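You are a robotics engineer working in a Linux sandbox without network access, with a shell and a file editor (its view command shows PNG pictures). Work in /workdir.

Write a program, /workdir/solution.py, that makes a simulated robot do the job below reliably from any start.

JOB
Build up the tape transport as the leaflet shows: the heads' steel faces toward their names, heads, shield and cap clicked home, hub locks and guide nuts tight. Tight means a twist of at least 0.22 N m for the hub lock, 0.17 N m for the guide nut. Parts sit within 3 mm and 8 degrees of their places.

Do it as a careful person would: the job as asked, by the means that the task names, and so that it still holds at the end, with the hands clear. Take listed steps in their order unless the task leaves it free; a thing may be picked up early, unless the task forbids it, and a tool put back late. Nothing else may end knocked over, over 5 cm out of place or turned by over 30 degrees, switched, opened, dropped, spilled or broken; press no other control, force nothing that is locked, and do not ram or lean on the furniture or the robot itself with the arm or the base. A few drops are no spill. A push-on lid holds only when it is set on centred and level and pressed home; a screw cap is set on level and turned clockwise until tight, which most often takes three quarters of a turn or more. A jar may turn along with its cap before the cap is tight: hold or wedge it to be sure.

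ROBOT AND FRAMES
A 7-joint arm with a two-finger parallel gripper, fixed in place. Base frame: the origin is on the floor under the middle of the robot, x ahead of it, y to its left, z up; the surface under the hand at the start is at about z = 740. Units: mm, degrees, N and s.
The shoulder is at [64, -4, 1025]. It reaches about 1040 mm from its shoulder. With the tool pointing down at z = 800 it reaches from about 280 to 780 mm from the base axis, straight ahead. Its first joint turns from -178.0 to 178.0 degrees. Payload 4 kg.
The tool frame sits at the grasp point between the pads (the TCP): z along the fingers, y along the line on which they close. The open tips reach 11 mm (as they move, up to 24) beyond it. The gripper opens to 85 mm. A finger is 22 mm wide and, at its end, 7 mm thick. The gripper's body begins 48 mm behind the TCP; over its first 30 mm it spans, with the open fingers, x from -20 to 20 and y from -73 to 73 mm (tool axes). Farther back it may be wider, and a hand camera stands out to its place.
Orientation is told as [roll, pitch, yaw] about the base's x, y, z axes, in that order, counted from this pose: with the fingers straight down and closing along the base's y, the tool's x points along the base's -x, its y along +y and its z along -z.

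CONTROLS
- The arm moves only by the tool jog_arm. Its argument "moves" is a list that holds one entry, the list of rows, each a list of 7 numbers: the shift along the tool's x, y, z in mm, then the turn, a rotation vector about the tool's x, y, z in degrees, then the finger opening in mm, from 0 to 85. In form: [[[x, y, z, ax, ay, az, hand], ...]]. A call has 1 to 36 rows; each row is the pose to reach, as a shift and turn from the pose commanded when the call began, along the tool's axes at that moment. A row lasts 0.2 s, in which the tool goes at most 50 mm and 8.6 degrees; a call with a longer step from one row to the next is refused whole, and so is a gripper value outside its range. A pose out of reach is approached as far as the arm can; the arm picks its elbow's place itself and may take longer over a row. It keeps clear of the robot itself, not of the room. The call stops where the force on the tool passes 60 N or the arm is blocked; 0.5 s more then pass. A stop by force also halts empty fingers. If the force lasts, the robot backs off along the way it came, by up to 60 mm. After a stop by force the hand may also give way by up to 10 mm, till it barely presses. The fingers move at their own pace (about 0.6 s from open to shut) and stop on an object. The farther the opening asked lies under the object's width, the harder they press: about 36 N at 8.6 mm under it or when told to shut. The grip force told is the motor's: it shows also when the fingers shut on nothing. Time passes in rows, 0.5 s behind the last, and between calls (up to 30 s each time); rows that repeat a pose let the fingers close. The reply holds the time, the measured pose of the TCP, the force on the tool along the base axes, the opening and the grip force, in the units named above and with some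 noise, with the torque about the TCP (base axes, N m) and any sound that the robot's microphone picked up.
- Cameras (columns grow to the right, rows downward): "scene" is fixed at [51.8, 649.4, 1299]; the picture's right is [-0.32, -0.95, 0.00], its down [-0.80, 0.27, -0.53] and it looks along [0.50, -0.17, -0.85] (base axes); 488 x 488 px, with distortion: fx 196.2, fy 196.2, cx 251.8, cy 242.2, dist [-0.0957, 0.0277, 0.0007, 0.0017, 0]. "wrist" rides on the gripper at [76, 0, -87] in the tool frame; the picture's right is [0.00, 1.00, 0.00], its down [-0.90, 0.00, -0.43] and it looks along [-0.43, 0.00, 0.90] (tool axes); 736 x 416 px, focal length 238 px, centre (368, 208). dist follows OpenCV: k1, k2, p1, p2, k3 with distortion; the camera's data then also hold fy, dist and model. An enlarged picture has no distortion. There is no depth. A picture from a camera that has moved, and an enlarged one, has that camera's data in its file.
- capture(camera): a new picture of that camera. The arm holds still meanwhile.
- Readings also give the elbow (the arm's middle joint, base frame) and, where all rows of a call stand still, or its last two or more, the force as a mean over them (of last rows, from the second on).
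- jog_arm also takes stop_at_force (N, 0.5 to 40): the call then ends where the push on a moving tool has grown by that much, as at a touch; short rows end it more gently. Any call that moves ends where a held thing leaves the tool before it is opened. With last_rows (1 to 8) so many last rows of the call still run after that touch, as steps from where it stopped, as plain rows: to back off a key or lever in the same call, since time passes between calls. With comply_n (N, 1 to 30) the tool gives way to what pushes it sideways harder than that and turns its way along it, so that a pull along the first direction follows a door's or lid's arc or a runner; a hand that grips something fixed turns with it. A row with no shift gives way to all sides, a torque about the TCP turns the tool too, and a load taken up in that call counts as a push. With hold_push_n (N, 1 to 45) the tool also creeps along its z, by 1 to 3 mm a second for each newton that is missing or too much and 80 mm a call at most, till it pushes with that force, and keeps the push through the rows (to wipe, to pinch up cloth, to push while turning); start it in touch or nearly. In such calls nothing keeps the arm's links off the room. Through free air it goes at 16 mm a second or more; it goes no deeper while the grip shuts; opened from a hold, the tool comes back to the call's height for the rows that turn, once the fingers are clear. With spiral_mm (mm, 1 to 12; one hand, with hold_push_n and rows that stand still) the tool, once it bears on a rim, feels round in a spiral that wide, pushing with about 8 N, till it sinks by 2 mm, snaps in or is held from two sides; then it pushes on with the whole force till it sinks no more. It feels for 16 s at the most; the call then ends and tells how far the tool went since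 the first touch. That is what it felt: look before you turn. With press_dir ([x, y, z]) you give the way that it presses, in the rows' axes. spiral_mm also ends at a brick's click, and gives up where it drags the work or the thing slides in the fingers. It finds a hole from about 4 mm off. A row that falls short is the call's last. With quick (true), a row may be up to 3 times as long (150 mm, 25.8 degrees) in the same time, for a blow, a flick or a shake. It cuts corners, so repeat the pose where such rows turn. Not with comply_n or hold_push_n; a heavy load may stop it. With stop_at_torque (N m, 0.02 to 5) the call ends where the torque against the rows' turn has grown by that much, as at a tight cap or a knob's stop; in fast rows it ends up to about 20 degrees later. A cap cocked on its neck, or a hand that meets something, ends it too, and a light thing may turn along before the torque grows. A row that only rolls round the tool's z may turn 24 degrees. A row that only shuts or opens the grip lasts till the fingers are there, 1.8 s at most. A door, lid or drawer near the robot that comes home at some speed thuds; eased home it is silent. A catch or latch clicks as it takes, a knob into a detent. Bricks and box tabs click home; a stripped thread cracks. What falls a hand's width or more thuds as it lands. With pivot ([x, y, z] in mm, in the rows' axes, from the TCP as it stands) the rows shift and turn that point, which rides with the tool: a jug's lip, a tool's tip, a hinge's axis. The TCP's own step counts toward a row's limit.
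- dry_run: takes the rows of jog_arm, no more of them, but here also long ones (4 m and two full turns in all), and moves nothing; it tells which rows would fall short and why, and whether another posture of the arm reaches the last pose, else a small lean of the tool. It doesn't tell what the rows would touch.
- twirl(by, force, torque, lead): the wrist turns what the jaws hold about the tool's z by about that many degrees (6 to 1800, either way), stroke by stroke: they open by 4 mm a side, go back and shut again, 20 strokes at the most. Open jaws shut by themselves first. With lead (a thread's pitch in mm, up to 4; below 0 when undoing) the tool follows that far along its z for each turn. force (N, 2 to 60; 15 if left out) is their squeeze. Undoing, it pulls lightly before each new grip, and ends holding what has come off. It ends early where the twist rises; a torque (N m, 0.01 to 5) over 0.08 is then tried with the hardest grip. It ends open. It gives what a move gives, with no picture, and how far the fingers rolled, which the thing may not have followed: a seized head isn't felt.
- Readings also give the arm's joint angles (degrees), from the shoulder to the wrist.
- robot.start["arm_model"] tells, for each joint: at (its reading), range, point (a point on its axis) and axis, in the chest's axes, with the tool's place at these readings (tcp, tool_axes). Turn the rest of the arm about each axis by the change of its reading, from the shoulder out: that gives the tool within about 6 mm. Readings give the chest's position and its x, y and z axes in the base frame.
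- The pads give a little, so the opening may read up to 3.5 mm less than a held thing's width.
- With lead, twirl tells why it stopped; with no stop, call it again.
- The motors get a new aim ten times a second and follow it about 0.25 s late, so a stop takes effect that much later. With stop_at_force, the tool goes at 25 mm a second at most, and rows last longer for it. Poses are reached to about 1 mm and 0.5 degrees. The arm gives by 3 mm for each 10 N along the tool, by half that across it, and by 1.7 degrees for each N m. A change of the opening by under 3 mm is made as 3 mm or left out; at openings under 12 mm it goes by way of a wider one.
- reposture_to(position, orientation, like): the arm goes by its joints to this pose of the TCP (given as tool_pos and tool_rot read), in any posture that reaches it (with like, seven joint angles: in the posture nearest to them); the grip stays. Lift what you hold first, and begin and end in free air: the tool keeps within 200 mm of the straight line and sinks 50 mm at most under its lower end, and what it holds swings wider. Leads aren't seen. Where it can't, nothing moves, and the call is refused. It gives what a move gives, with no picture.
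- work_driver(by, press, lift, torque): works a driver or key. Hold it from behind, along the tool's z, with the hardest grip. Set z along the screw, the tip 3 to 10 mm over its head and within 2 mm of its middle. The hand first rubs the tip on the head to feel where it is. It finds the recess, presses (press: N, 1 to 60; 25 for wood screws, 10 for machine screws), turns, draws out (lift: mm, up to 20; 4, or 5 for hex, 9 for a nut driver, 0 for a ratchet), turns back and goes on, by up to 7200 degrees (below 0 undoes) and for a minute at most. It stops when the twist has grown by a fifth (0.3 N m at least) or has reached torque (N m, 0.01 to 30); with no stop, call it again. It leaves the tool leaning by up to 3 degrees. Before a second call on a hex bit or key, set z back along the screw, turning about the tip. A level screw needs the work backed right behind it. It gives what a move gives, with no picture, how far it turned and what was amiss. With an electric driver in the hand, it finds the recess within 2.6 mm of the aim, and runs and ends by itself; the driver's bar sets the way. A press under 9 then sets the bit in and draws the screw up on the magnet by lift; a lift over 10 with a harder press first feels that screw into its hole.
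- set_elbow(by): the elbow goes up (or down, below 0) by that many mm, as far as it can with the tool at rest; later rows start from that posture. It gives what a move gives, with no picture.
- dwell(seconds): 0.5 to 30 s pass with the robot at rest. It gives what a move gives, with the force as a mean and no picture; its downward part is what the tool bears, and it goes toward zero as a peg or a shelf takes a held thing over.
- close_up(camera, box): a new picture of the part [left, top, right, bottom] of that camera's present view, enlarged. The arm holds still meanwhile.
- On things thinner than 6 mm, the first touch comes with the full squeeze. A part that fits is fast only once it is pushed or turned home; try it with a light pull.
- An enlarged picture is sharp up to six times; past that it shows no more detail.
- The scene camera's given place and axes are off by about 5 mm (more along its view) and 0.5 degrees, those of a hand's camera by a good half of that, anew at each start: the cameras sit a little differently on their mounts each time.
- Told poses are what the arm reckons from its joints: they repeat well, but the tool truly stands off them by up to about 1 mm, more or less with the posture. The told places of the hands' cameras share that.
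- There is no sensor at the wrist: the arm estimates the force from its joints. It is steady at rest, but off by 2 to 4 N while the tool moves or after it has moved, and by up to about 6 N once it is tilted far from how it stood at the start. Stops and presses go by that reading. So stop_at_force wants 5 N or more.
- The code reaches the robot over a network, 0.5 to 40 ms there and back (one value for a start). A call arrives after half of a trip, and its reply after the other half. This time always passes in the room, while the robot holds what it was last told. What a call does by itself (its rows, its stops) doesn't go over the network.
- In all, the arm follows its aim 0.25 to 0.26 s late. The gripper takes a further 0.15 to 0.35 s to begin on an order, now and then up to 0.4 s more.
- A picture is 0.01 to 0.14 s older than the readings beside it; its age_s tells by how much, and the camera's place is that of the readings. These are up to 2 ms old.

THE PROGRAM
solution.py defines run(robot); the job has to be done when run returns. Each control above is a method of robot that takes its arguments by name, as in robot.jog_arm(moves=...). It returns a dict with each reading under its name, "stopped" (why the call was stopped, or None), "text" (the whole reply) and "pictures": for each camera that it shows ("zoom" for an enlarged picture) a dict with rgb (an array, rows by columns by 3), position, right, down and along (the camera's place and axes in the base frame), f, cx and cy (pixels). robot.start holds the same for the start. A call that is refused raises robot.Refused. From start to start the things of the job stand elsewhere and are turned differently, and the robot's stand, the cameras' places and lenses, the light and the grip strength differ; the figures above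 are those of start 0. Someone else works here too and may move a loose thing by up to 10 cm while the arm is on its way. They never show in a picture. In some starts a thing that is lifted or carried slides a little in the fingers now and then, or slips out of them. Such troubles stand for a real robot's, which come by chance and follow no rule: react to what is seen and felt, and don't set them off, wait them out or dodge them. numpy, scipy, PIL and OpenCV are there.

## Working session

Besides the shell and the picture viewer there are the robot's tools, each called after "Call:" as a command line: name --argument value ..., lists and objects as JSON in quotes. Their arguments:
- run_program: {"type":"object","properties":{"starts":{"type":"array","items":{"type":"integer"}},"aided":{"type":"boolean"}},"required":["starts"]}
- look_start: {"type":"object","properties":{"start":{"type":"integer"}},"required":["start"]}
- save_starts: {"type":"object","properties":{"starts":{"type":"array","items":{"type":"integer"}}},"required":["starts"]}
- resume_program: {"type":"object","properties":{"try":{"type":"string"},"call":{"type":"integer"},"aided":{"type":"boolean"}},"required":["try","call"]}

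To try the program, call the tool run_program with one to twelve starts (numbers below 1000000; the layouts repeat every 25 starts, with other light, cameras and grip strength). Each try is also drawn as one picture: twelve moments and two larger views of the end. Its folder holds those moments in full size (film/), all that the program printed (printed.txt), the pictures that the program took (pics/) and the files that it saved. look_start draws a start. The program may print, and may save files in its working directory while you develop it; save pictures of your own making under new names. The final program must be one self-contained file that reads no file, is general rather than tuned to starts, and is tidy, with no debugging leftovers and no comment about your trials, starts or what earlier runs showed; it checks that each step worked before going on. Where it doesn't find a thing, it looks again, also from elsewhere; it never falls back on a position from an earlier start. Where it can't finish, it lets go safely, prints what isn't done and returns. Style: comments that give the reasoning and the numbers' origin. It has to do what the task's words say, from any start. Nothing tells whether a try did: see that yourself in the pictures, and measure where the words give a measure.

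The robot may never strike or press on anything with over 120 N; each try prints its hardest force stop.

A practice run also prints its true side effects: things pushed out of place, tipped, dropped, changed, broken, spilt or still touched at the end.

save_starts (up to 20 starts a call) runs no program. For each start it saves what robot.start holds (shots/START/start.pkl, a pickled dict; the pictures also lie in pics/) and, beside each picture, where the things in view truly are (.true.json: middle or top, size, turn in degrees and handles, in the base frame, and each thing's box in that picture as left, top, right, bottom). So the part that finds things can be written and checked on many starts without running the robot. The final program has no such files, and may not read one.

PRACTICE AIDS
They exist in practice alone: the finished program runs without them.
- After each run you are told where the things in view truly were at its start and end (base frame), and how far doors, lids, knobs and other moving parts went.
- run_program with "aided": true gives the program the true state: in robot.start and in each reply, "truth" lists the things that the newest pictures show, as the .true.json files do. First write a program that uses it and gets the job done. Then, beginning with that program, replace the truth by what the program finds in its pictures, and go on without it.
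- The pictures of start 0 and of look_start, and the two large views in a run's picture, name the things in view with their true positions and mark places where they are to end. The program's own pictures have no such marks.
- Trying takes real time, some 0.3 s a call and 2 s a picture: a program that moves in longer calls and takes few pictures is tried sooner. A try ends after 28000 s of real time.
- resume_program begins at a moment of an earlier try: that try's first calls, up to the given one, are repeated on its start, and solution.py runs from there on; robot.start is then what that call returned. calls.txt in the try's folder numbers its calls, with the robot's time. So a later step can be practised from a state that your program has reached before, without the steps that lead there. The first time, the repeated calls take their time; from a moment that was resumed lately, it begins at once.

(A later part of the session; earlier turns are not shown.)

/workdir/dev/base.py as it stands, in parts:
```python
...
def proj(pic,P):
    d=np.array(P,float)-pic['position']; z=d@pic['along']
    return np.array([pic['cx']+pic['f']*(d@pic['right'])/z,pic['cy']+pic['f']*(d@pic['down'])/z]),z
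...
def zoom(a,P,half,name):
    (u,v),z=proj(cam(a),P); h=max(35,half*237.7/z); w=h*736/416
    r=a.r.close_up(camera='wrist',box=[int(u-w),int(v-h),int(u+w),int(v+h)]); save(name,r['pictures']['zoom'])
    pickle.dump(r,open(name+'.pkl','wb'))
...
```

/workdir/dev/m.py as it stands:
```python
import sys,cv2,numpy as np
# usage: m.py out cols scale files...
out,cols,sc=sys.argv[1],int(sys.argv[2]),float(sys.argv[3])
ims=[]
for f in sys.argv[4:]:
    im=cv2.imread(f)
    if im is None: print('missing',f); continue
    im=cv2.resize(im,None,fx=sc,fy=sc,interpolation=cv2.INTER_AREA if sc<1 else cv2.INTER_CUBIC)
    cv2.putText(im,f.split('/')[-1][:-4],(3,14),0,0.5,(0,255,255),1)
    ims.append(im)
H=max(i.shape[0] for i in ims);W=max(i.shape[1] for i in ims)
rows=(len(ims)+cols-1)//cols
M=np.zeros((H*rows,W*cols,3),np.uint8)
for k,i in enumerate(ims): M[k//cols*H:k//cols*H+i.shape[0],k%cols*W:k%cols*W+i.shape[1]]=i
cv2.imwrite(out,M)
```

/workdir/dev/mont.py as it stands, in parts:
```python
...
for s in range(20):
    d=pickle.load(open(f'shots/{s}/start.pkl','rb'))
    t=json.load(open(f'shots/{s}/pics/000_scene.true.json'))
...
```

View /workdir/view/a.png

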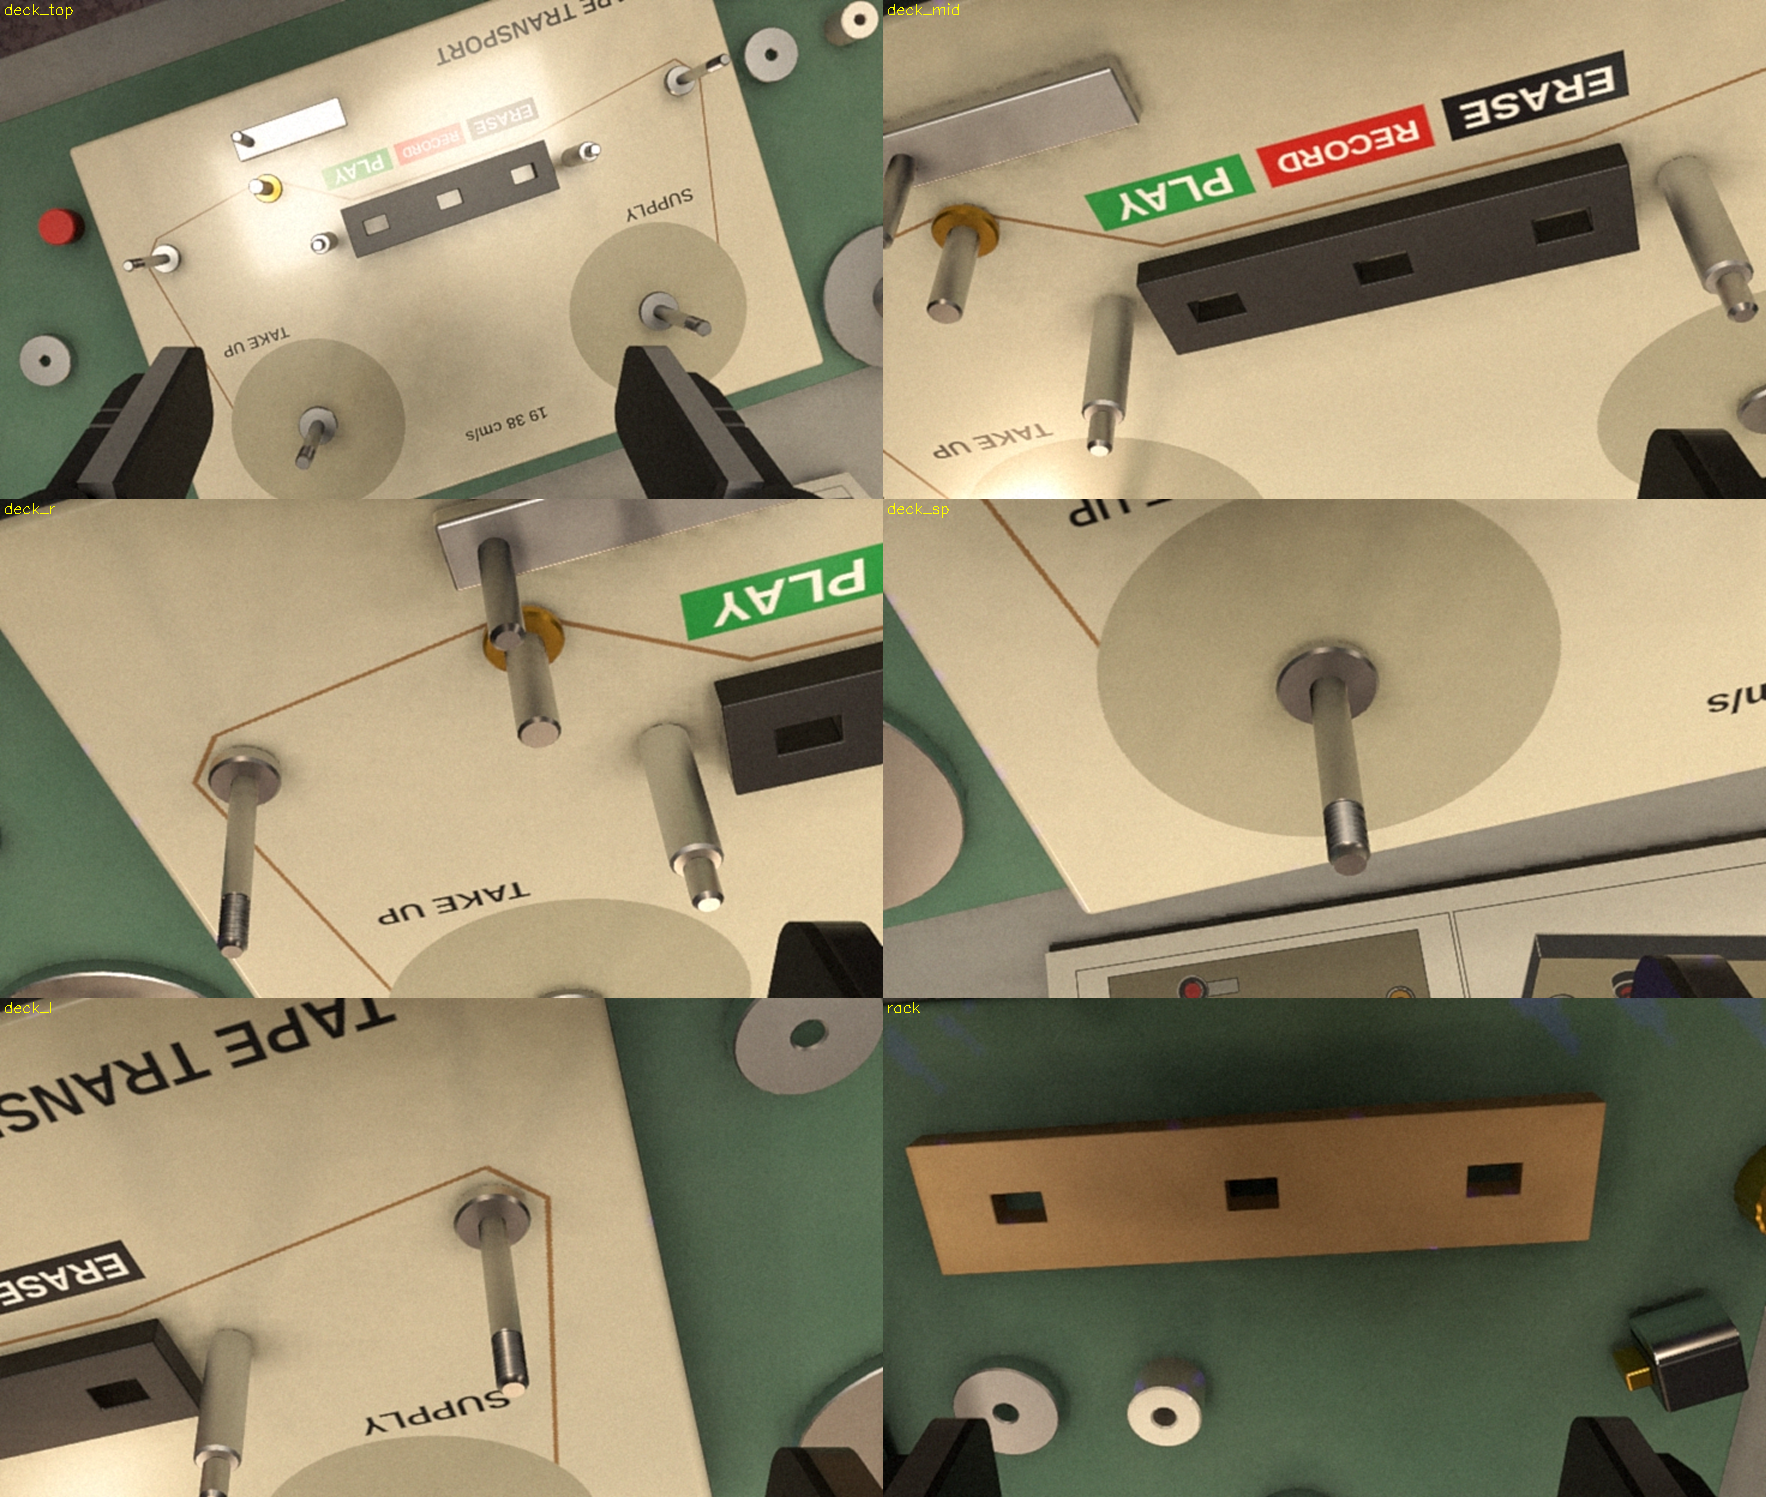

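View /workdir/view/b.png

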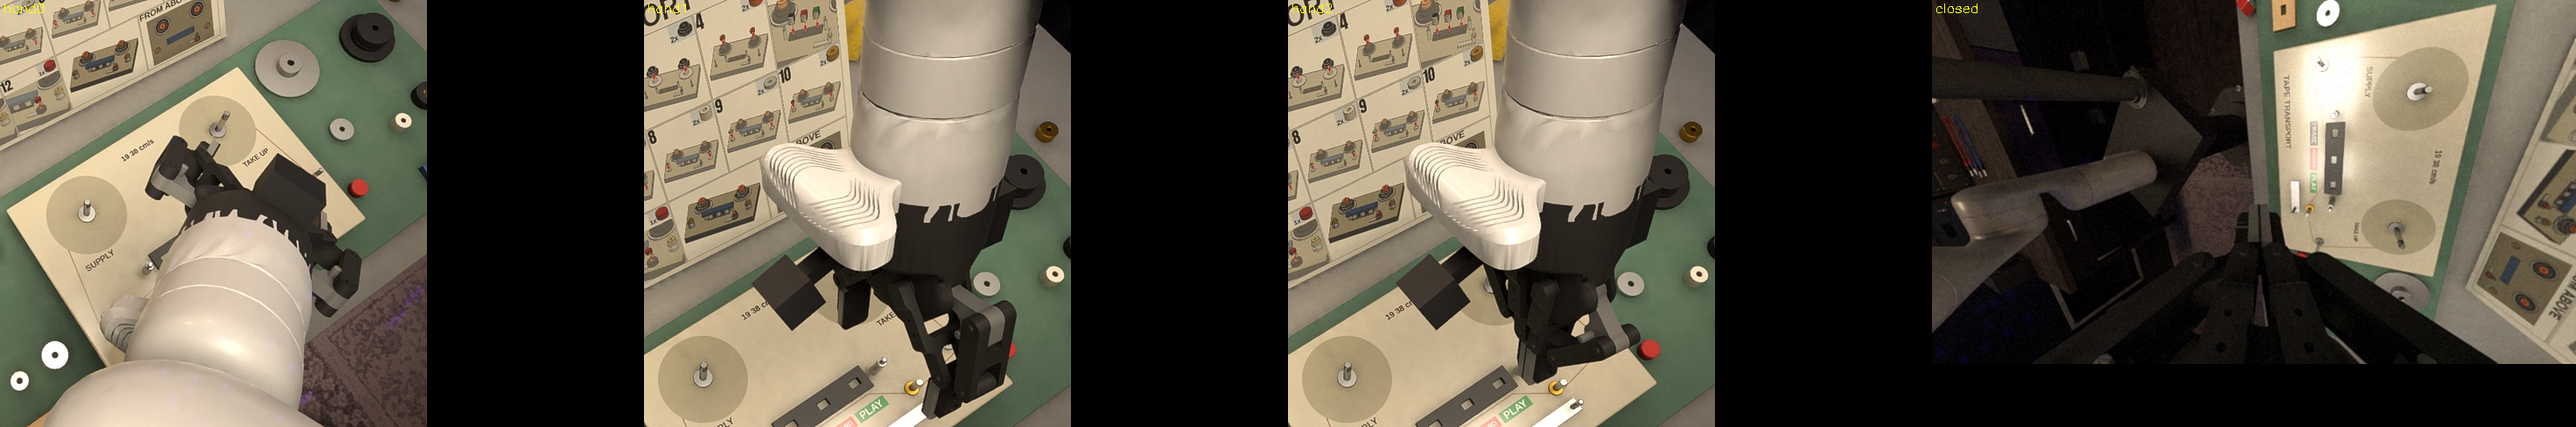

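```bash
cd /workdir; cat > dev/k.py <<'E'
import pickle,numpy as np
from scipy.spatial.transform import Rotation as Rot
np.set_printoptions(precision=2,suppress=True,linewidth=200)
for s in (0,1,2,5,12,14):
    d=pickle.load(open(f'shots/{s}/start.pkl','rb')); m=d['arm_model']
    P=np.array(m['point']);A=np.array(m['axis']);T=np.array(m['tcp']);R=np.array(m['tool_axes'])
    # bring to zero
    for j in range(6,-1,-1):
        r=Rot.from_rotvec(A[j]/np.linalg.norm(A[j])*np.radians(-m['at'][j])).as_matrix()
        T=(T-P[j])@r.T+P[j]; R=R@r.T
        P[j+1:]=(P[j+1:]-P[j])@r.T+P[j]; A[j+1:]=A[j+1:]@r.T
    print(s,d['chest position'],m['at']); 
    if s<2: print(np.c_[P,A],T,R)
    else: print(P[1],T)
E
python3 dev/k.py; cat > dev/rect.py <<'E'
import pickle,cv2,numpy as np,json
out=[]
for s in range(20):
    d=pickle.load(open(f'shots/{s}/start.pkl','rb')); c=d['pictures']['scene']
    xs,ys=np.meshgrid(np.arange(1100,-300,-3.),np.arange(1100,-1100,-3.),indexing='ij')
    P=np.dstack([xs,ys,0*xs+745])-c['position']
    Q=np.dstack([P@c['right'],P@c['down'],P@c['along']]).reshape(-1,3)
    ok=Q[:,2]>50
    K=np.array([[c['f'],0,c['cx']],[0,c['fy'],c['cy']],[0,0,1]])
    uv,_=cv2.projectPoints(Q,np.zeros(3),np.zeros(3),K,np.array(c['dist'],float))
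    uv=uv.reshape(*xs.shape,2).astype(np.float32); uv[~ok.reshape(xs.shape)]=-5
    im=cv2.remap(c['rgb'],uv[...,0],uv[...,1],cv2.INTER_LINEAR)[:,:,::-1].copy()
    cv2.circle(im,(int(1100/3),int(1040/3)),int(735/3),(0,255,255),1)
    cv2.putText(im,str(s),(5,25),0,1,(0,255,255),2)
    out.append(im[:, :620] if s not in(14,) else im[:,113:733])
M=np.vstack([np.hstack(out[i*5:i*5+5]) for i in range(4)])
cv2.imwrite('view/a.png',cv2.resize(M,None,fx=0.66,fy=0.66,interpolation=cv2.INTER_AREA))
E
python3 dev/rect.py
```

```text
0 [-0.1, 0.0, 1025.0] [41.9, 24.35, 0.97, 79.3, -0.49, 76.3, 138.91]
[[  60.      0.   -128.4     0.      0.      1.  ]
 [  60.01   -5.38   -0.     -0.      1.      0.  ]
 [  59.99  -11.74  210.41   -0.     -0.     -1.  ]
 [  59.99   -5.41  420.77   -0.      1.     -0.  ]
 [  59.98    1.01  629.16    0.     -0.     -1.  ]
 [  59.97    1.18  735.14   -0.      1.     -0.  ]
 [  59.94    1.34  902.54    0.     -0.     -1.  ]] [  59.85    1.37 1044.64] [[-1. -0. -0.]
 [ 0. -1.  0.]
 [-0.  0.  1.]]
1 [-0.0, -0.0, 1024.9] [17.73, 23.65, 49.45, 84.92, -17.82, 79.8, -147.25]
[[  60.      0.   -128.4     0.      0.      1.  ]
 [  59.97   -5.35    0.      0.      1.      0.  ]
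 [  60.03  -11.77  210.39   -0.     -0.     -1.  ]
 [  59.99   -5.42  420.79    0.      1.      0.  ]
 [  60.03    0.91  629.23    0.      0.     -1.  ]
 [  60.      1.15  735.18    0.      1.      0.  ]
 [  60.01    1.26  902.68    0.      0.     -1.  ]] [  59.98    1.18 1044.68] [[-1.  0. -0.]
 [-0. -1. -0.]
 [-0. -0.  1.]]
2 [0.0, -0.0, 1024.7] [87.45, 22.0, -1.59, 86.87, 0.72, 71.27, 90.96]
[60.04 -5.4  -0.  ] [  60.1     1.46 1044.58]
5 [-0.0, -0.1, 1024.9] [84.1, 7.45, -1.88, 88.01, 0.25, 84.54, 94.03]
[59.95 -5.33  0.  ] [  59.95    1.22 1044.56]
12 [0.1, -0.0, 1024.9] [73.36, 16.21, 11.59, 79.15, -3.12, 84.94, 117.96]
[60.02 -5.32  0.  ] [  60.17    1.35 1044.58]
14 [-0.1, -0.2, 1024.8] [129.59, -41.3, 85.72, 91.49, 41.22, 91.63, 136.19]
[60.01 -5.33  0.  ] [  59.94    1.3  1044.56]
```

View /workdir/view/a.png

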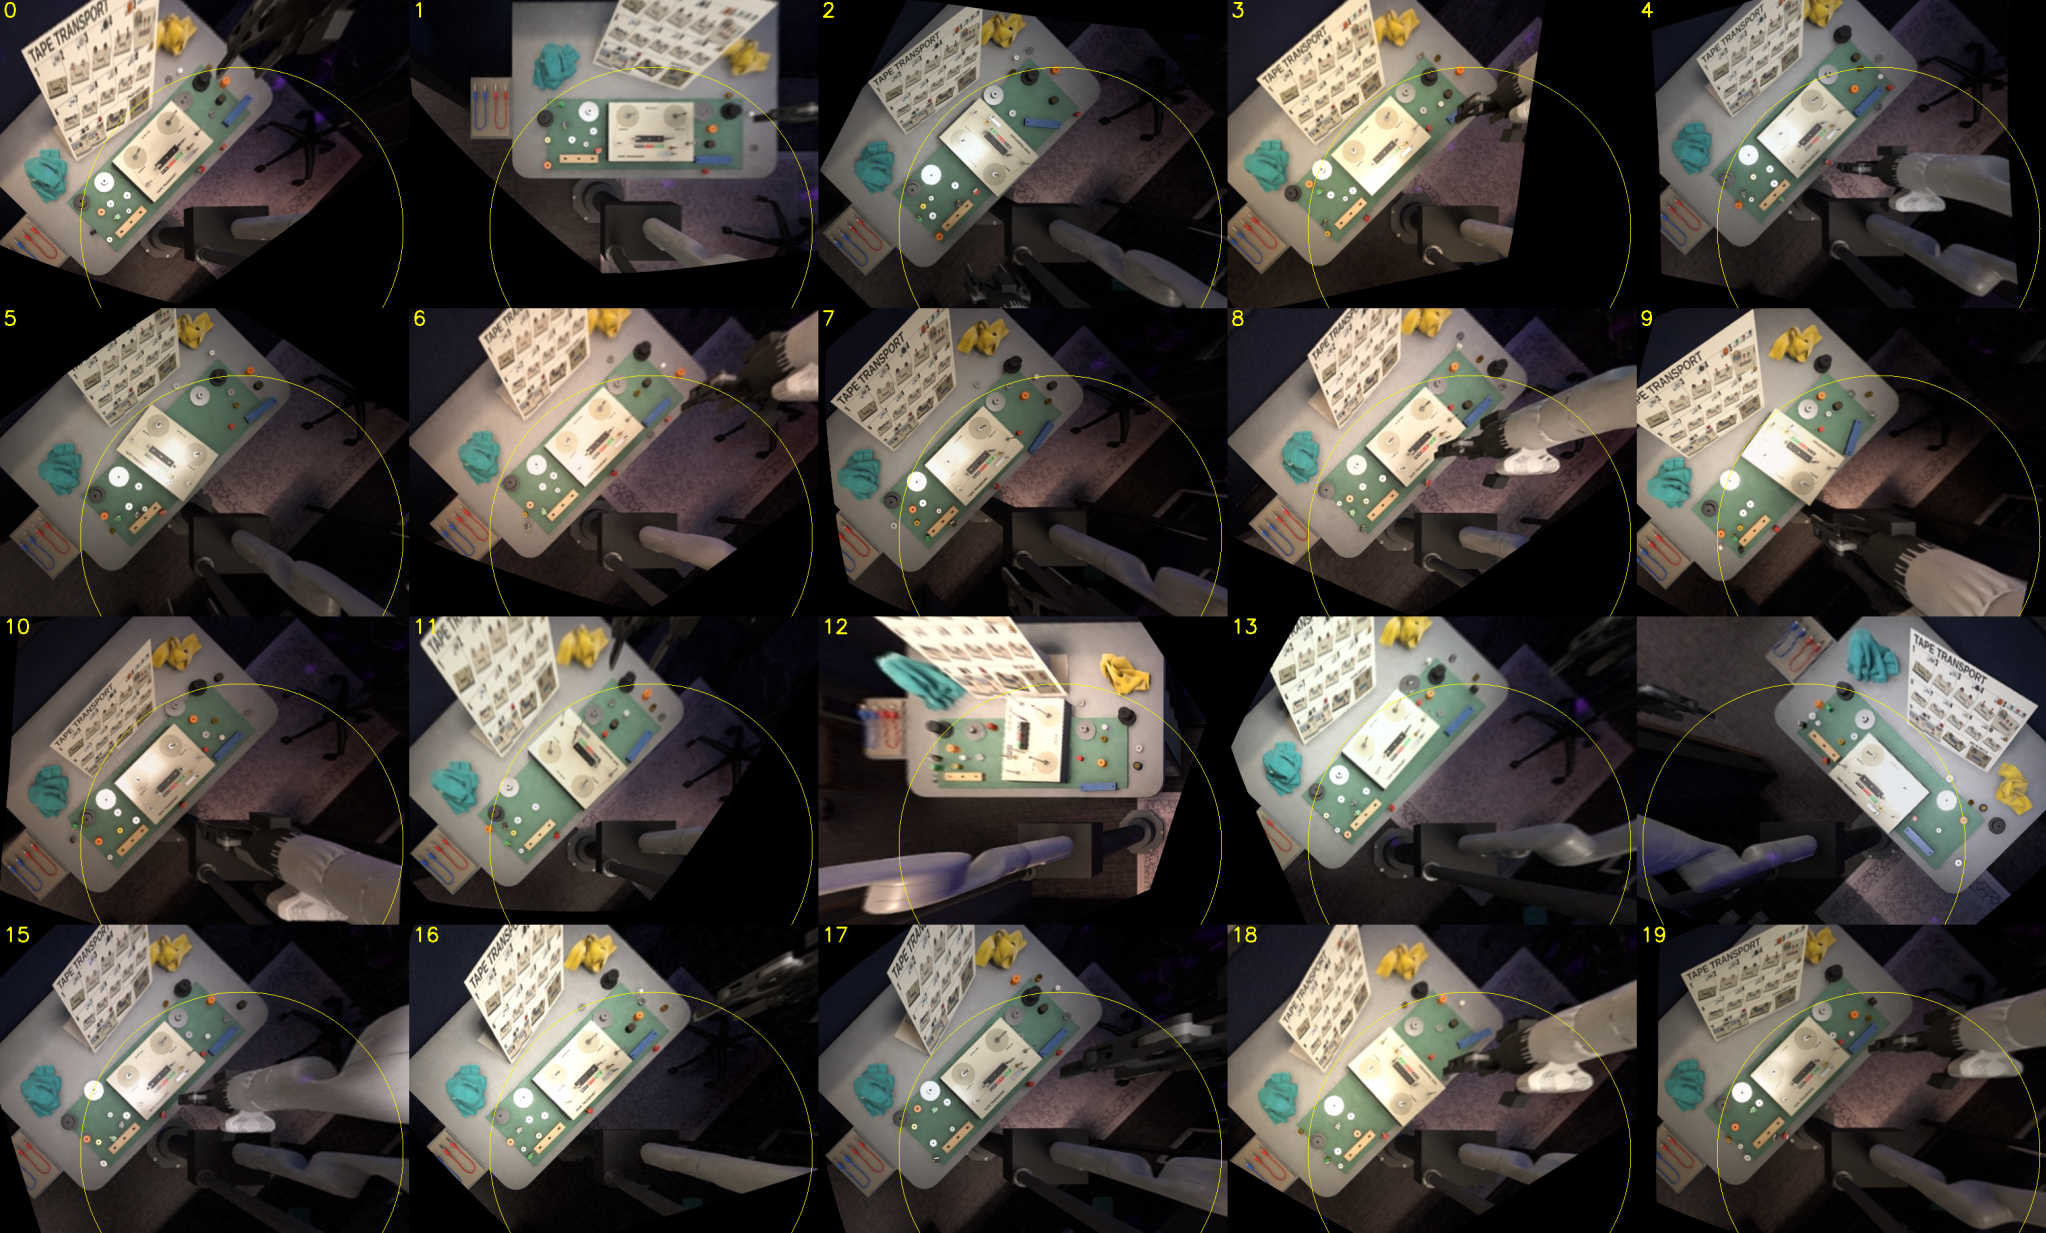

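```bash
cd /workdir
cat > dev/p0_head.py <<'E'
"""Builds up the tape transport with one arm and its wrist camera."""
import itertools
import math

import cv2
import numpy as np
from scipy.spatial.transform import Rotation

UP = np.array([0.0, 0.0, 1.0])
FLIP = np.diag([-1.0, 1.0, -1.0])        # tool axes at roll = pitch = yaw = 0


def unit(v):
    v = np.asarray(v, float)
    return v / np.maximum(np.linalg.norm(v, axis=-1, keepdims=True), 1e-12)


def turn(axis, degrees):
    return Rotation.from_rotvec(unit(axis) * math.radians(degrees)).as_matrix()


def swing(a, b):
    """The shortest rotation that takes direction a to direction b."""
    axis = np.cross(a, b)
    if np.linalg.norm(axis) < 1e-9:
        axis = np.cross(a, np.eye(3)[np.argmin(np.abs(a))])
    return turn(axis, angle(a, b))


def angle(a, b):
    return math.degrees(math.acos(np.clip(unit(a) @ unit(b), -1, 1)))


def heading(degrees):
    return np.array([math.cos(math.radians(degrees)), math.sin(math.radians(degrees)), 0.0])


def frame(R=np.eye(3), p=(0, 0, 0)):
    T = np.eye(4)
    T[:3, :3], T[:3, 3] = R, p
    return T


def shift(x=0.0, y=0.0, z=0.0):
    return frame(p=(x, y, z))


def inv(T):
    return frame(T[:3, :3].T, -T[:3, :3].T @ T[:3, 3])


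def apply(T, points):
    return np.asarray(points, float) @ T[:3, :3].T + T[:3, 3]


def twist(v):
    """A small motion: three shifts in mm, then a rotation vector in radians."""
    return frame(Rotation.from_rotvec(v[3:]).as_matrix(), v[:3])


def apart(A, B):
    """Distance (mm) and angle (degrees) between two poses."""
    cos = (np.trace(A[:3, :3].T @ B[:3, :3]) - 1) / 2
    return np.linalg.norm(A[:3, 3] - B[:3, 3]), math.degrees(math.acos(np.clip(cos, -1, 1)))


E
cat > dev/p1_arm.py <<'E'
class Kinematics:
    """The arm as a ball shoulder, an elbow and a ball wrist: exact to about a centimetre."""

    def __init__(self, start):
        model = start["arm_model"]
        points = np.array(model["point"]) + start["chest position"]
        tcp = np.array(model["tcp"]) + start["chest position"]
        self.shoulder = np.array([points[0, 0], points[0, 1], points[1, 2]])
        self.upper = np.linalg.norm(points[3] - points[1])
        self.fore = np.linalg.norm(points[5] - points[3])
        self.hand = np.linalg.norm(tcp - points[5])
        self.limit = np.array(model["range"])[:, 1]

    def joints(self, T, swivel=0.0):
        """Joint angles for poses T (n, 4, 4) with the elbow swung from the top; also the reach left."""
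        z = T[:, :3, 2]
        line = T[:, :3, 3] - self.hand * z - self.shoulder
        dist = np.linalg.norm(line, axis=1)
        spare = self.upper + self.fore - dist
        d = np.minimum(dist, self.upper + self.fore - 1e-3)[:, None]
        n = unit(line)
        top = unit(UP - n * n[:, 2:])
        s = math.radians(swivel)
        out = math.cos(s) * top + math.sin(s) * np.cross(n, top)
        run = (self.upper ** 2 - self.fore ** 2 + d ** 2) / (2 * d)
        upper = unit(run * n + np.sqrt(np.maximum(self.upper ** 2 - run ** 2, 0)) * out)
        fore = unit(d * n - self.upper * upper)

        def about(a, b, axis):
            return np.arctan2((np.cross(a, b) * axis).sum(-1), (a * b).sum(-1))

        hinge2, hinge4, hinge6 = unit(np.cross(UP, upper)), np.cross(out, n), unit(np.cross(fore, z))
        hinge6 = hinge6 * np.where((hinge6 * hinge4).sum(1) < -0.5, -1, 1)[:, None]
        q = [np.arctan2(upper[:, 1], upper[:, 0]), about(UP, upper, hinge2), about(hinge2, hinge4, -upper),
             about(upper, fore, hinge4), about(hinge4, hinge6, -fore), about(fore, z, hinge6),
             about(hinge6, -T[:, :3, 1], -z)]
        return np.degrees(np.stack(q, 1)), spare


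class Arm:
    """Moves the tool along straight lines between poses, which are 4 x 4 frames in the base frame."""

    def __init__(self, robot):
        self.robot = robot
        self.kin = Kinematics(robot.start)
        self.opening = 85.0
        self.note(robot.start)

    def note(self, reply):
        self.reply = reply
        R = Rotation.from_euler("xyz", reply["tool_rot"], degrees=True).as_matrix() @ FLIP
        self.pose = frame(R, reply["tool_pos"])
        return reply

    def rows(self, path, opening):
        back = inv(self.pose)
        steps = [back @ T for T in path]
        return [[*map(float, D[:3, 3]), *map(float, Rotation.from_matrix(D[:3, :3]).as_rotvec(degrees=True)),
                 float(opening)] for D in steps]

    def follow(self, path, opening=None, **options):
        self.opening = self.opening if opening is None else opening
        for first in range(0, len(path), 36):
            self.note(self.robot.jog_arm(moves=[self.rows(path[first:first + 36], self.opening)], **options))
            if self.reply["stopped"]:
                break
        return self.reply

    @staticmethod
    def line(A, B, step=45.0, roll=0.0):
        """Poses from A to B; the tool's z swings the short way, and roll adds whole turns about it."""
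        za, zb = A[:3, 2], B[:3, 2]
        lean = Rotation.from_matrix(swing(za, zb)).as_rotvec()
        rest = (swing(za, zb) @ A[:3, :3]).T @ B[:3, :3]
        spin = math.degrees(math.atan2(rest[1, 0], rest[0, 0])) + roll
        n = math.ceil(max(np.linalg.norm(B[:3, 3] - A[:3, 3]) / step, math.hypot(angle(za, zb), spin) / 7.5, 1))
        return [frame(Rotation.from_rotvec(lean * s).as_matrix() @ A[:3, :3] @ turn(UP, spin * s),
                      A[:3, 3] + (B[:3, 3] - A[:3, 3]) * s) for s in np.arange(1, n + 1) / n]

    def move(self, T, step=45.0, opening=None, **options):
        return self.follow(self.line(self.pose, T, step), opening, **options)

    def sweep(self, T, **options):
        """Like move, but rolling the way round that keeps the last joint off its end."""
        q7 = self.reply["joint angles"][6]
        best = None
        for roll in (0, 360, -360):
            path = self.line(self.pose, T, roll=roll)
            q = self.kin.joints(np.array([self.pose] + path))[0][:, 6]
            end = np.unwrap(np.r_[q7, q], period=360)[-1]
            if best is None or abs(end) < best[0]:
                best = abs(end), path
        return self.follow(best[1], **options)


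E
cat > dev/p2_cam.py <<'E'
class View:
    """A picture with its camera; `pose` takes camera axes (right, down, along) to the base frame."""

    def __init__(self, picture, mount=np.eye(4), tool=None):
        self.rgb = picture["rgb"]
        self.f, self.fy = picture["f"], picture.get("fy", picture["f"])
        self.centre = np.array([picture["cx"], picture["cy"]], float)
        self.dist = picture.get("dist")
        axes = Rotation.from_matrix(np.c_[picture["right"], picture["down"], picture["along"]]).as_matrix()
        self.told = frame(axes, picture["position"])
        self.pose = self.told @ mount
        self.tool = tool

    def project(self, points):
        local = apply(inv(self.pose), points)
        xy = local[..., :2] / np.maximum(local[..., 2:], 1.0)
        if self.dist is not None:
            k1, k2, p1, p2, k3 = self.dist
            x, y = xy[..., 0], xy[..., 1]
            r2 = x * x + y * y
            gain = 1 + r2 * (k1 + r2 * (k2 + r2 * k3))
            xy = np.stack([x * gain + 2 * p1 * x * y + p2 * (r2 + 2 * x * x),
                           y * gain + 2 * p2 * x * y + p1 * (r2 + 2 * y * y)], -1)
        return xy * [self.f, self.fy] + self.centre - 0.5

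    def ray(self, pixels):
        xy = (np.asarray(pixels, float) + 0.5 - self.centre) / [self.f, self.fy]
        return unit(np.concatenate([xy, np.ones_like(xy[..., :1])], -1) @ self.pose[:3, :3].T)

    def inside(self, pixels, margin=1):
        h, w = self.rgb.shape[:2]
        return ((pixels >= margin) & (pixels <= np.array([w, h]) - 1 - margin)).all(-1)

    def plan(self, plane, xs, ys):
        """The picture laid onto a plane (rows follow ys, columns xs), and where that is in view."""
        x, y = np.meshgrid(xs, ys)
        pixels = self.project(apply(plane, np.dstack([x, y, 0 * x]))).astype(np.float32)
        return cv2.remap(self.rgb, pixels[..., 0], pixels[..., 1], cv2.INTER_LINEAR), self.inside(pixels)


E
cat > dev/mat0.py <<'E'
def green(rgb):
    c = cv2.GaussianBlur(rgb, (0, 0), 1.0).astype(np.float32) + 1
    r, g, b = c[..., 0], c[..., 1], c[..., 2]
    return (g > 1.08 * r) & (g > 1.08 * b) & (g > 35) & (g < 2.2 * r)
def find_mat(view):
    xs, ys = np.arange(-300, 1200, 3.0), np.arange(-1100, 1100, 3.0)
    im, ok = view.plan(shift(z=748), xs, ys)
    m = (green(im) & ok).astype(np.uint8)
    m = cv2.morphologyEx(m, cv2.MORPH_OPEN, np.ones((3, 3)))
    n, lab, st, _ = cv2.connectedComponentsWithStats(m)
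    keep = np.isin(lab, [i for i in range(1, n) if st[i, 4] > 1200])
    pts = np.argwhere(keep)[:, ::-1] * 3.0 + [xs[0], ys[0]]
    (cx, cy), (w, h), a = cv2.minAreaRect(pts.astype(np.float32))
    if w < h: w, h, a = h, w, a + 90
    y = heading(a + 90)
    if y[:2] @ [cx, cy] < 0: y = -y
    return frame(np.c_[np.cross(y, UP), y, UP], [cx, cy, 748]), w, h
E
cat dev/p0_head.py dev/p1_arm.py dev/p2_cam.py dev/mat0.py > dev/t.py; cat >> dev/t.py <<'E'
import pickle,json
np.set_printoptions(precision=1,suppress=True,linewidth=200)
allp=[]
for s in range(20):
    d=pickle.load(open(f'shots/{s}/start.pkl','rb'))
    M,w,h=find_mat(View(d['pictures']['scene']))
    class Rb: start=d
    a=Arm(Rb)
    P=apply(inv(M),[x['centre'] for x in json.load(open(f'shots/{s}/pics/000_scene.true.json'))['things']])
    allp.append(P[1:])
    print(s,M[:3,3],round(math.degrees(math.atan2(M[1,1],M[0,1])),1),round(w),round(h),P[0],d['joint angles'],a.kin.joints(a.pose[None])[0][0])
P=np.vstack(allp);print(P.min(0),P.max(0))
E
python3 dev/t.py
```

```text
0 [377.7 380.5 748. ] 45.8 868 314 [12.   3.9 46. ] [41.9, 24.3, 1.0, 79.3, -0.5, 76.3, 138.9] [ 41.4  24.4   0.   79.3  -0.1  76.2 138.4]
1 [489.   32.5 748. ] -0.0 879 318 [-7.5  1.  46. ] [17.7, 23.7, 49.5, 84.9, -17.8, 79.8, -147.3] [ -15.    19.5    0.    83.7    0.2   77.  -164.8]
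2 [410.3 346.8 748. ] 45.0 885 322 [21.6 14.8 43. ] [87.4, 22.0, -1.6, 86.9, 0.7, 71.3, 91.0] [88.7 21.9  0.  86.9  0.1 71.3 91.3]
3 [482.8 514.1 748. ] 44.2 945 566 [  33.6 -114.7   46. ] [0.9, 17.6, -36.8, 89.7, 10.8, 76.3, 141.1] [ 28.3  14.1   0.   90.6  -0.   75.3 151.7]
4 [504.5 348.1 748. ] 45.3 872 319 [ -1.1 -12.4  46. ] [42.9, 16.7, -3.0, 93.3, 1.0, 70.1, 133.9] [ 45.4  16.6  -0.   93.5   0.1  70.1 134.6]
5 [445. 311. 748.] 45.2 883 323 [-18.3  28.4  43. ] [84.1, 7.4, -1.9, 88.0, 0.2, 84.5, 94.0] [85.9  7.4 -0.  88.1  0.  84.5 94.1]
6 [556.4 387.9 748. ] 45.2 935 560 [  40.3 -127.6   46. ] [-30.2, 24.5, -67.6, 84.5, 22.6, 85.9, 143.0] [ 14.6  12.4   0.   86.   -0.   81.6 165.5]
7 [421.9 410.8 748. ] 45.2 858 312 [ 2.   0.9 46. ] [75.0, 18.1, -1.0, 80.7, 0.3, 81.1, 104.1] [ 75.9  18.1  -0.   80.7   0.   81.2 104.1]
8 [492.  263.5 748. ] 45.0 872 316 [-1.8  6.  46. ] [46.1, 15.6, -1.8, 88.8, 0.5, 75.6, 132.2] [ 47.7  15.5   0.   88.8   0.   75.7 132.4]
9 [387.4 438.4 748. ] 45.3 873 318 [40.3  9.8 46. ] [63.1, 23.1, -1.6, 82.5, 0.6, 74.3, 115.2] [ 64.4  23.1   0.   82.6  -0.   74.3 115.5]
10 [375.  374.5 748. ] 45.0 893 316 [ 9.5 10.3 46. ] [57.0, 15.2, -3.3, 81.2, 0.9, 83.6, 119.7] [ 59.6  15.1   0.   81.3  -0.   83.6 120.4]
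11 [393.7 373.6 748. ] 45.2 887 315 [36.7 -5.3 46. ] [28.8, 26.7, -11.8, 74.3, 5.4, 79.4, 139.6] [ 36.2  26.1  -0.   74.6   0.   79.3 143.8]
12 [478.5 134.5 748. ] -0.0 885 309 [51.5 49.5 43. ] [73.4, 16.2, 11.6, 79.1, -3.1, 84.9, 118.0] [ 65.2  16.3   0.   78.9   0.1  84.8 114.7]
13 [486.6 343.7 748. ] 45.5 886 322 [ 8.2 39.3 46. ] [-37.6, 31.1, -74.5, 79.5, 29.9, 91.1, 146.2] [  5.8  15.   -0.   81.1   0.   83.8 174.2]
14 [ 374.2 -392.8  748. ] -45.0 880 314 [ -2.5 -59.4  46. ] [129.6, -41.3, 85.7, 91.5, 41.2, 91.6, 136.2] [  2.6  13.9   0.   89.9   0.   76.1 177.4]
15 [416.7 408.  748. ] 45.3 868 316 [ 3.8  6.6 46. ] [59.0, 17.8, -2.4, 90.2, 0.9, 71.9, 118.4] [ 61.   17.7  -0.   90.3   0.1  71.9 118.9]
16 [417. 337. 748.] 45.0 865 314 [ 3.5  6.4 46. ] [-5.0, 22.2, -40.8, 87.4, 15.0, 75.8, 143.0] [ 23.4  17.3  -0.   88.5   0.2  74.  156.9]
17 [424.5 338.5 748. ] 45.0 878 318 [-0.7 -0.  46. ] [58.6, 15.9, 1.9, 76.1, -0.5, 88.0, 123.2] [ 57.5  15.9   0.   76.1   0.   88.  122.5]
18 [443.8 479.  748. ] 44.5 934 557 [  58.6 -118.8   46. ] [48.1, 14.6, -0.5, 82.6, 0.1, 82.8, 131.4] [ 48.7  14.6  -0.   82.6  -0.   82.8 131.3]
19 [510.2 485.2 748. ] 45.3 948 562 [  41.8 -113.6   46. ] [17.5, 27.0, -23.3, 70.4, 10.5, 84.5, 140.4] [ 31.4  25.1   0.   71.    0.1  83.8 148.6]
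[-471.6 -302.9   -4. ] [538.5 236.5  15. ]
```

```bash
cd /workdir; cat > dev/mat0.py <<'E'
MAT = (876.0, 314.0)
def greenness(rgb):
    c = np.log(cv2.GaussianBlur(rgb, (0, 0), 1.0).astype(np.float32) + 12)
    r, g, b = c[..., 0], c[..., 1], c[..., 2]
    return ((g - r > 0.06) & (g - b > 0.06) & (g - r < 0.6)).astype(np.float32)
def find_mat(view):
    cell = 4.0
    grid = np.arange(-1150, 1150, cell)
    best = None
    for az in np.arange(-90, 90, 1.5):
        plane = frame(turn(UP, az - 90), (0, 0, 748))
        image, seen = view.plan(plane, grid, grid[grid > 0])
        mask = (greenness(image) - 0.25) * seen
        score = cv2.boxFilter(mask.astype(np.float32), -1, (int(MAT[0] / cell), int(MAT[1] / cell)), borderType=cv2.BORDER_CONSTANT)
        row, col = np.unravel_index(np.argmax(score), score.shape)
        if best is None or score[row, col] > best[0]:
            best = score[row, col], plane @ shift(grid[col], grid[grid > 0][row])
    return best[1], best[0]
E
cat dev/p0_head.py dev/p1_arm.py dev/p2_cam.py dev/mat0.py > dev/t.py; cat >> dev/t.py <<'E'
import pickle,json
np.set_printoptions(precision=1,suppress=True,linewidth=200)
allp=[]
for s in range(20):
    d=pickle.load(open(f'shots/{s}/start.pkl','rb'))
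    M,w=find_mat(View(d['pictures']['scene']))
    P=apply(inv(M),[x['centre'] for x in json.load(open(f'shots/{s}/pics/000_scene.true.json'))['things']])
    allp.append(P[1:])
    print(s,M[:3,3],round(math.degrees(math.atan2(M[1,1],M[0,1])),1),round(w,2),P[0],apply(inv(M),[60,0,0]))
P=np.vstack(allp);print(P.min(0),P.max(0))
E
time python3 dev/t.py
cat > dev/util.py <<'E'
import pickle
np.set_printoptions(precision=2,suppress=True,linewidth=200)
LOG=open('log.txt','a')
def log(*a):
    print(*a,file=LOG,flush=True)
def keep(name,reply):
    pickle.dump(reply,open(name+'.pkl','wb'))
    for k,p in reply['pictures'].items(): cv2.imwrite(name+'.png',p['rgb'][:,:,::-1])
CAM=frame(np.c_[[0,1,0],[-0.9027,0,-0.4301],[-0.4301,0,0.9027]],[76,0,-87])
def tool_pose(p,az,tilt=0,roll=0):
    # camera on the far side (az), tool leaning outward by tilt
    x=heading(az); R=np.c_[x,np.cross(-UP,x),-UP]
    return frame(turn(np.cross(x,UP),tilt)@R@turn(UP,roll),p)
def aim(arm,P,halfw,name):
    c=arm.pose@CAM; l=apply(inv(c),P); u,v=l[:2]/l[2]*237.7+[368,208]
    w=max(62,halfw*237.7/l[2]); h=w*416/736
    u=np.clip(u,w,736-w); v=np.clip(v,h,416-h)
    r=arm.robot.close_up(camera='wrist',box=[int(u-w),int(v-h),int(u+w),int(v+h)]); keep(name,r); return r
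E
cat dev/p0_head.py dev/p1_arm.py dev/p2_cam.py dev/mat0.py dev/util.py > solution.py; cat >> solution.py <<'E'
def run(robot):
    arm=Arm(robot)
    M,_=find_mat(View(robot.start['pictures']['scene']))
    pickle.dump(M,open('mat.pkl','wb'))
    az=math.degrees(math.atan2(M[1,1],M[0,1]))
    k=0
    for x in (-350,0,370):
        for y in (-70,120):
            P=apply(M,[x,y,0])
            c=apply(M,[x*0.9,y*0.6,400])
            T=tool_pose([0,0,0],az,22 if y<0 else 30)
            T[:3,3]=c-T[:3,:3]@CAM[:3,3]
            r=arm.sweep(T)
            log(k,apart(T,arm.pose),r['joint angles'],arm.kin.joints(T[None]))
            aim(arm,P,270,f's{k}'); k+=1
E
```

```text
0 [377.6 383.4 748. ] 46.5 0.16 [14.   1.8 46. ] [  33.5 -496.7 -748. ]
1 [490.  34. 748.] 0.0 0.19 [-6.  0. 46.] [  34. -430. -748.]
2 [413.  342.2 748. ] 45.0 0.29 [16.5 16.1 43. ] [  -7.6 -491.6 -748. ]
3 [421.4 407.3 748. ] 45.0 0.19 [-0.1  3.7 46. ] [  32.4 -543.6 -748. ]
4 [506.3 350.7 748. ] 45.0 0.2 [ -0.4 -15.6  46. ] [ -67.6 -563.6 -748. ]
5 [452.5 314.  748. ] 45.0 0.28 [-21.6  20.9  43. ] [ -55.6 -499.6 -748. ]
6 [314.  742.4 748. ] -22.5 0.07 [368.  348.4  46. ] [ 783.    49.4 -748. ]
7 [415.8 418.6 748. ] 45.0 0.18 [11.9 -0.3 46. ] [  44.4 -547.6 -748. ]
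8 [495.  265.9 748. ] 45.0 0.16 [-2.2  2.2 46. ] [-119.6 -495.6 -748. ]
9 [390.3 438.4 748. ] 45.0 0.27 [38.2  8.  46. ] [  76.4 -543.6 -748. ]
10 [379.  370.5 748. ] 45.0 0.14 [ 3.9 10.2 46. ] [  36.4 -487.6 -748. ]
11 [396.  376.2 748. ] 45.0 0.3 [36.9 -8.6 46. ] [  28.4 -503.6 -748. ]
12 [482. 130. 748.] 0.0 0.19 [47. 46. 43.] [ 130. -422. -748.]
13 [480.8 342.2 748. ] 45.0 0.29 [10.9 44.5 46. ] [ -55.6 -539.6 -748. ]
14 [ 376.2 -396.   748. ] -45.0 0.21 [ -3.4 -63.   46. ] [ -56.4 -503.6 -748. ]
15 [415.8 413.  748. ] 45.0 0.19 [ 7.9  3.7 46. ] [  40.4 -543.6 -748. ]
16 [418.6 342.2 748. ] 45.0 0.21 [ 6.1  1.5 46. ] [ -11.6 -495.6 -748. ]
17 [424.3 342.2 748. ] 45.0 0.19 [ 2.1 -2.5 46. ] [ -15.6 -499.6 -748. ]
18 [379.  376.2 748. ] 45.0 0.26 [30.5 -0.8 46. ] [  40.4 -491.6 -748. ]
19 [452.5 376.2 748. ] 45.0 0.19 [ 6.1  4.4 46. ] [ -11.6 -543.6 -748. ]
[-466.6 -190.2   -4. ] [623.5 799.3  15. ]
real	0m38.383s
user	0m29.618s
sys	0m11.205s
```

Call:
run_program --starts '[9,13]'

```text
start 9: the program ran to its end; ended at 18 s after 12 calls; force stops 0; side effects: none; picture: runs/007_start9/film.png
truly, at the start (base frame, mm): transport deck middle [423.0, 417.0, 794.0], turned 53.0 degrees; reel table middle [320.0, 684.0, 758.0], turned 106.0 degrees; hub adaptor middle [193.0, 776.0, 763.0], turned -45.0 degrees; guide flange middle [213.0, 593.0, 752.0], turned 139.0 degrees; guide flange middle [173.0, 626.0, 752.0], turned 120.0 degrees; guide sleeve middle [19.0, 727.0, 750.0], turned -136.0 degrees; reel table middle [636.0, 332.0, 758.0], turned -45.0 degrees; hub adaptor middle [844.0, 260.0, 755.0], turned 131.0 degrees; guide flange middle [611.0, 40.0, 751.0], turned -16.0 degrees; guide flange middle [708.0, 133.0, 750.0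], turned -143.0 degrees; guide sleeve middle [611.0, 247.0, 756.0], turned -65.0 degrees; pinch roller middle [648.0, 203.0, 756.0], turned -168.0 degrees; hub lock middle [84.0, 725.0, 756.0], turned -23.0 degrees; guide nut middle [109.0, 639.0, 754.0], turned -15.0 degrees; hub lock middle [692.0, 276.0, 756.0], turned -28.0 degrees; guide nut middle [703.0, 54.0, 746.0], turned 122.0 degrees
truly, at the end (base frame, mm): transport deck middle [423.0, 417.0, 794.0], turned 53.0 degrees; reel table middle [320.0, 684.0, 758.0], turned 106.0 degrees; hub adaptor middle [193.0, 776.0, 763.0], turned -45.0 degrees; guide flange middle [213.0, 593.0, 752.0], turned 139.0 degrees; guide flange middle [173.0, 626.0, 752.0], turned 120.0 degrees; guide sleeve middle [19.0, 727.0, 750.0], turned -136.0 degrees; reel table middle [636.0, 332.0, 758.0], turned -45.0 degrees; hub adaptor middle [844.0, 260.0, 755.0], turned 131.0 degrees; guide flange middle [611.0, 40.0, 751.0], turned -16.0 degrees; guide flange middle [708.0, 133.0, 750.0], turned -143.0 degrees; guide sleeve middle [611.0, 247.0, 756.0], turned -65.0 degrees; pinch roller middle [648.0, 203.0, 756.0], turned -168.0 degrees; hub lock middle [84.0, 725.0, 756.0], turned -23.0 degrees; guide nut middle [109.0, 639.0, 754.0], turned -15.0 degrees; hub lock middle [692.0, 276.0, 756.0], turned -28.0 degrees; guide nut middle [703.0, 54.0, 746.0], turned 122.0 degrees

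start 13: the program ran to its end; ended at 15 s after 12 calls; force stops 0; side effects: none; picture: runs/007_start13/film.png
truly, at the start (base frame, mm): transport deck middle [520.0, 366.0, 794.0], turned -42.0 degrees; reel table middle [382.0, 587.0, 758.0], turned -45.0 degrees; hub adaptor middle [308.0, 688.0, 763.0], turned -102.0 degrees; guide flange middle [307.0, 467.0, 752.0], turned -150.0 degrees; guide flange middle [272.0, 579.0, 752.0], turned -71.0 degrees; guide sleeve middle [133.0, 598.0, 756.0], turned 152.0 degrees; reel table middle [794.0, 265.0, 758.0], turned 43.0 degrees; hub adaptor middle [825.0, 144.0, 763.0], turned -45.0 degrees; guide flange middle [657.0, 127.0, 752.0], turned -174.0 degrees; guide flange middle [914.0, 63.0, 744.0], turned 56.0 degrees; guide sleeve middle [891.0, 178.0, 752.0], turned 137.0 degrees; pinch roller middle [761.0, -24.0, 755.0], turned -178.0 degrees; hub lock middle [113.0, 553.0, 756.0], turned -58.0 degrees; guide nut middle [199.0, 647.0, 754.0], turned -165.0 degrees; hub lock middle [736.0, 177.0, 756.0], turned -15.0 degrees; guide nut middle [822.0, -40.0, 746.0], turned -16.0 degrees
truly, at the end (base frame, mm): transport deck middle [520.0, 366.0, 794.0], turned -42.0 degrees; reel table middle [382.0, 587.0, 758.0], turned -45.0 degrees; hub adaptor middle [308.0, 688.0, 763.0], turned -102.0 degrees; guide flange middle [307.0, 467.0, 752.0], turned -150.0 degrees; guide flange middle [272.0, 579.0, 752.0], turned -71.0 degrees; guide sleeve middle [133.0, 598.0, 756.0], turned 152.0 degrees; reel table middle [794.0, 265.0, 758.0], turned 43.0 degrees; hub adaptor middle [825.0, 144.0, 763.0], turned -45.0 degrees; guide flange middle [657.0, 127.0, 752.0], turned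 -174.0 degrees; guide flange middle [914.0, 63.0, 744.0], turned 56.0 degrees; guide sleeve middle [891.0, 178.0, 752.0], turned 137.0 degrees; pinch roller middle [761.0, -24.0, 755.0], turned -178.0 degrees; hub lock middle [113.0, 553.0, 756.0], turned -58.0 degrees; guide nut middle [199.0, 647.0, 754.0], turned -165.0 degrees; hub lock middle [736.0, 177.0, 756.0], turned -15.0 degrees; black erase head middle [255.0, 522.0, 758.0], turned 153.0 degrees
```

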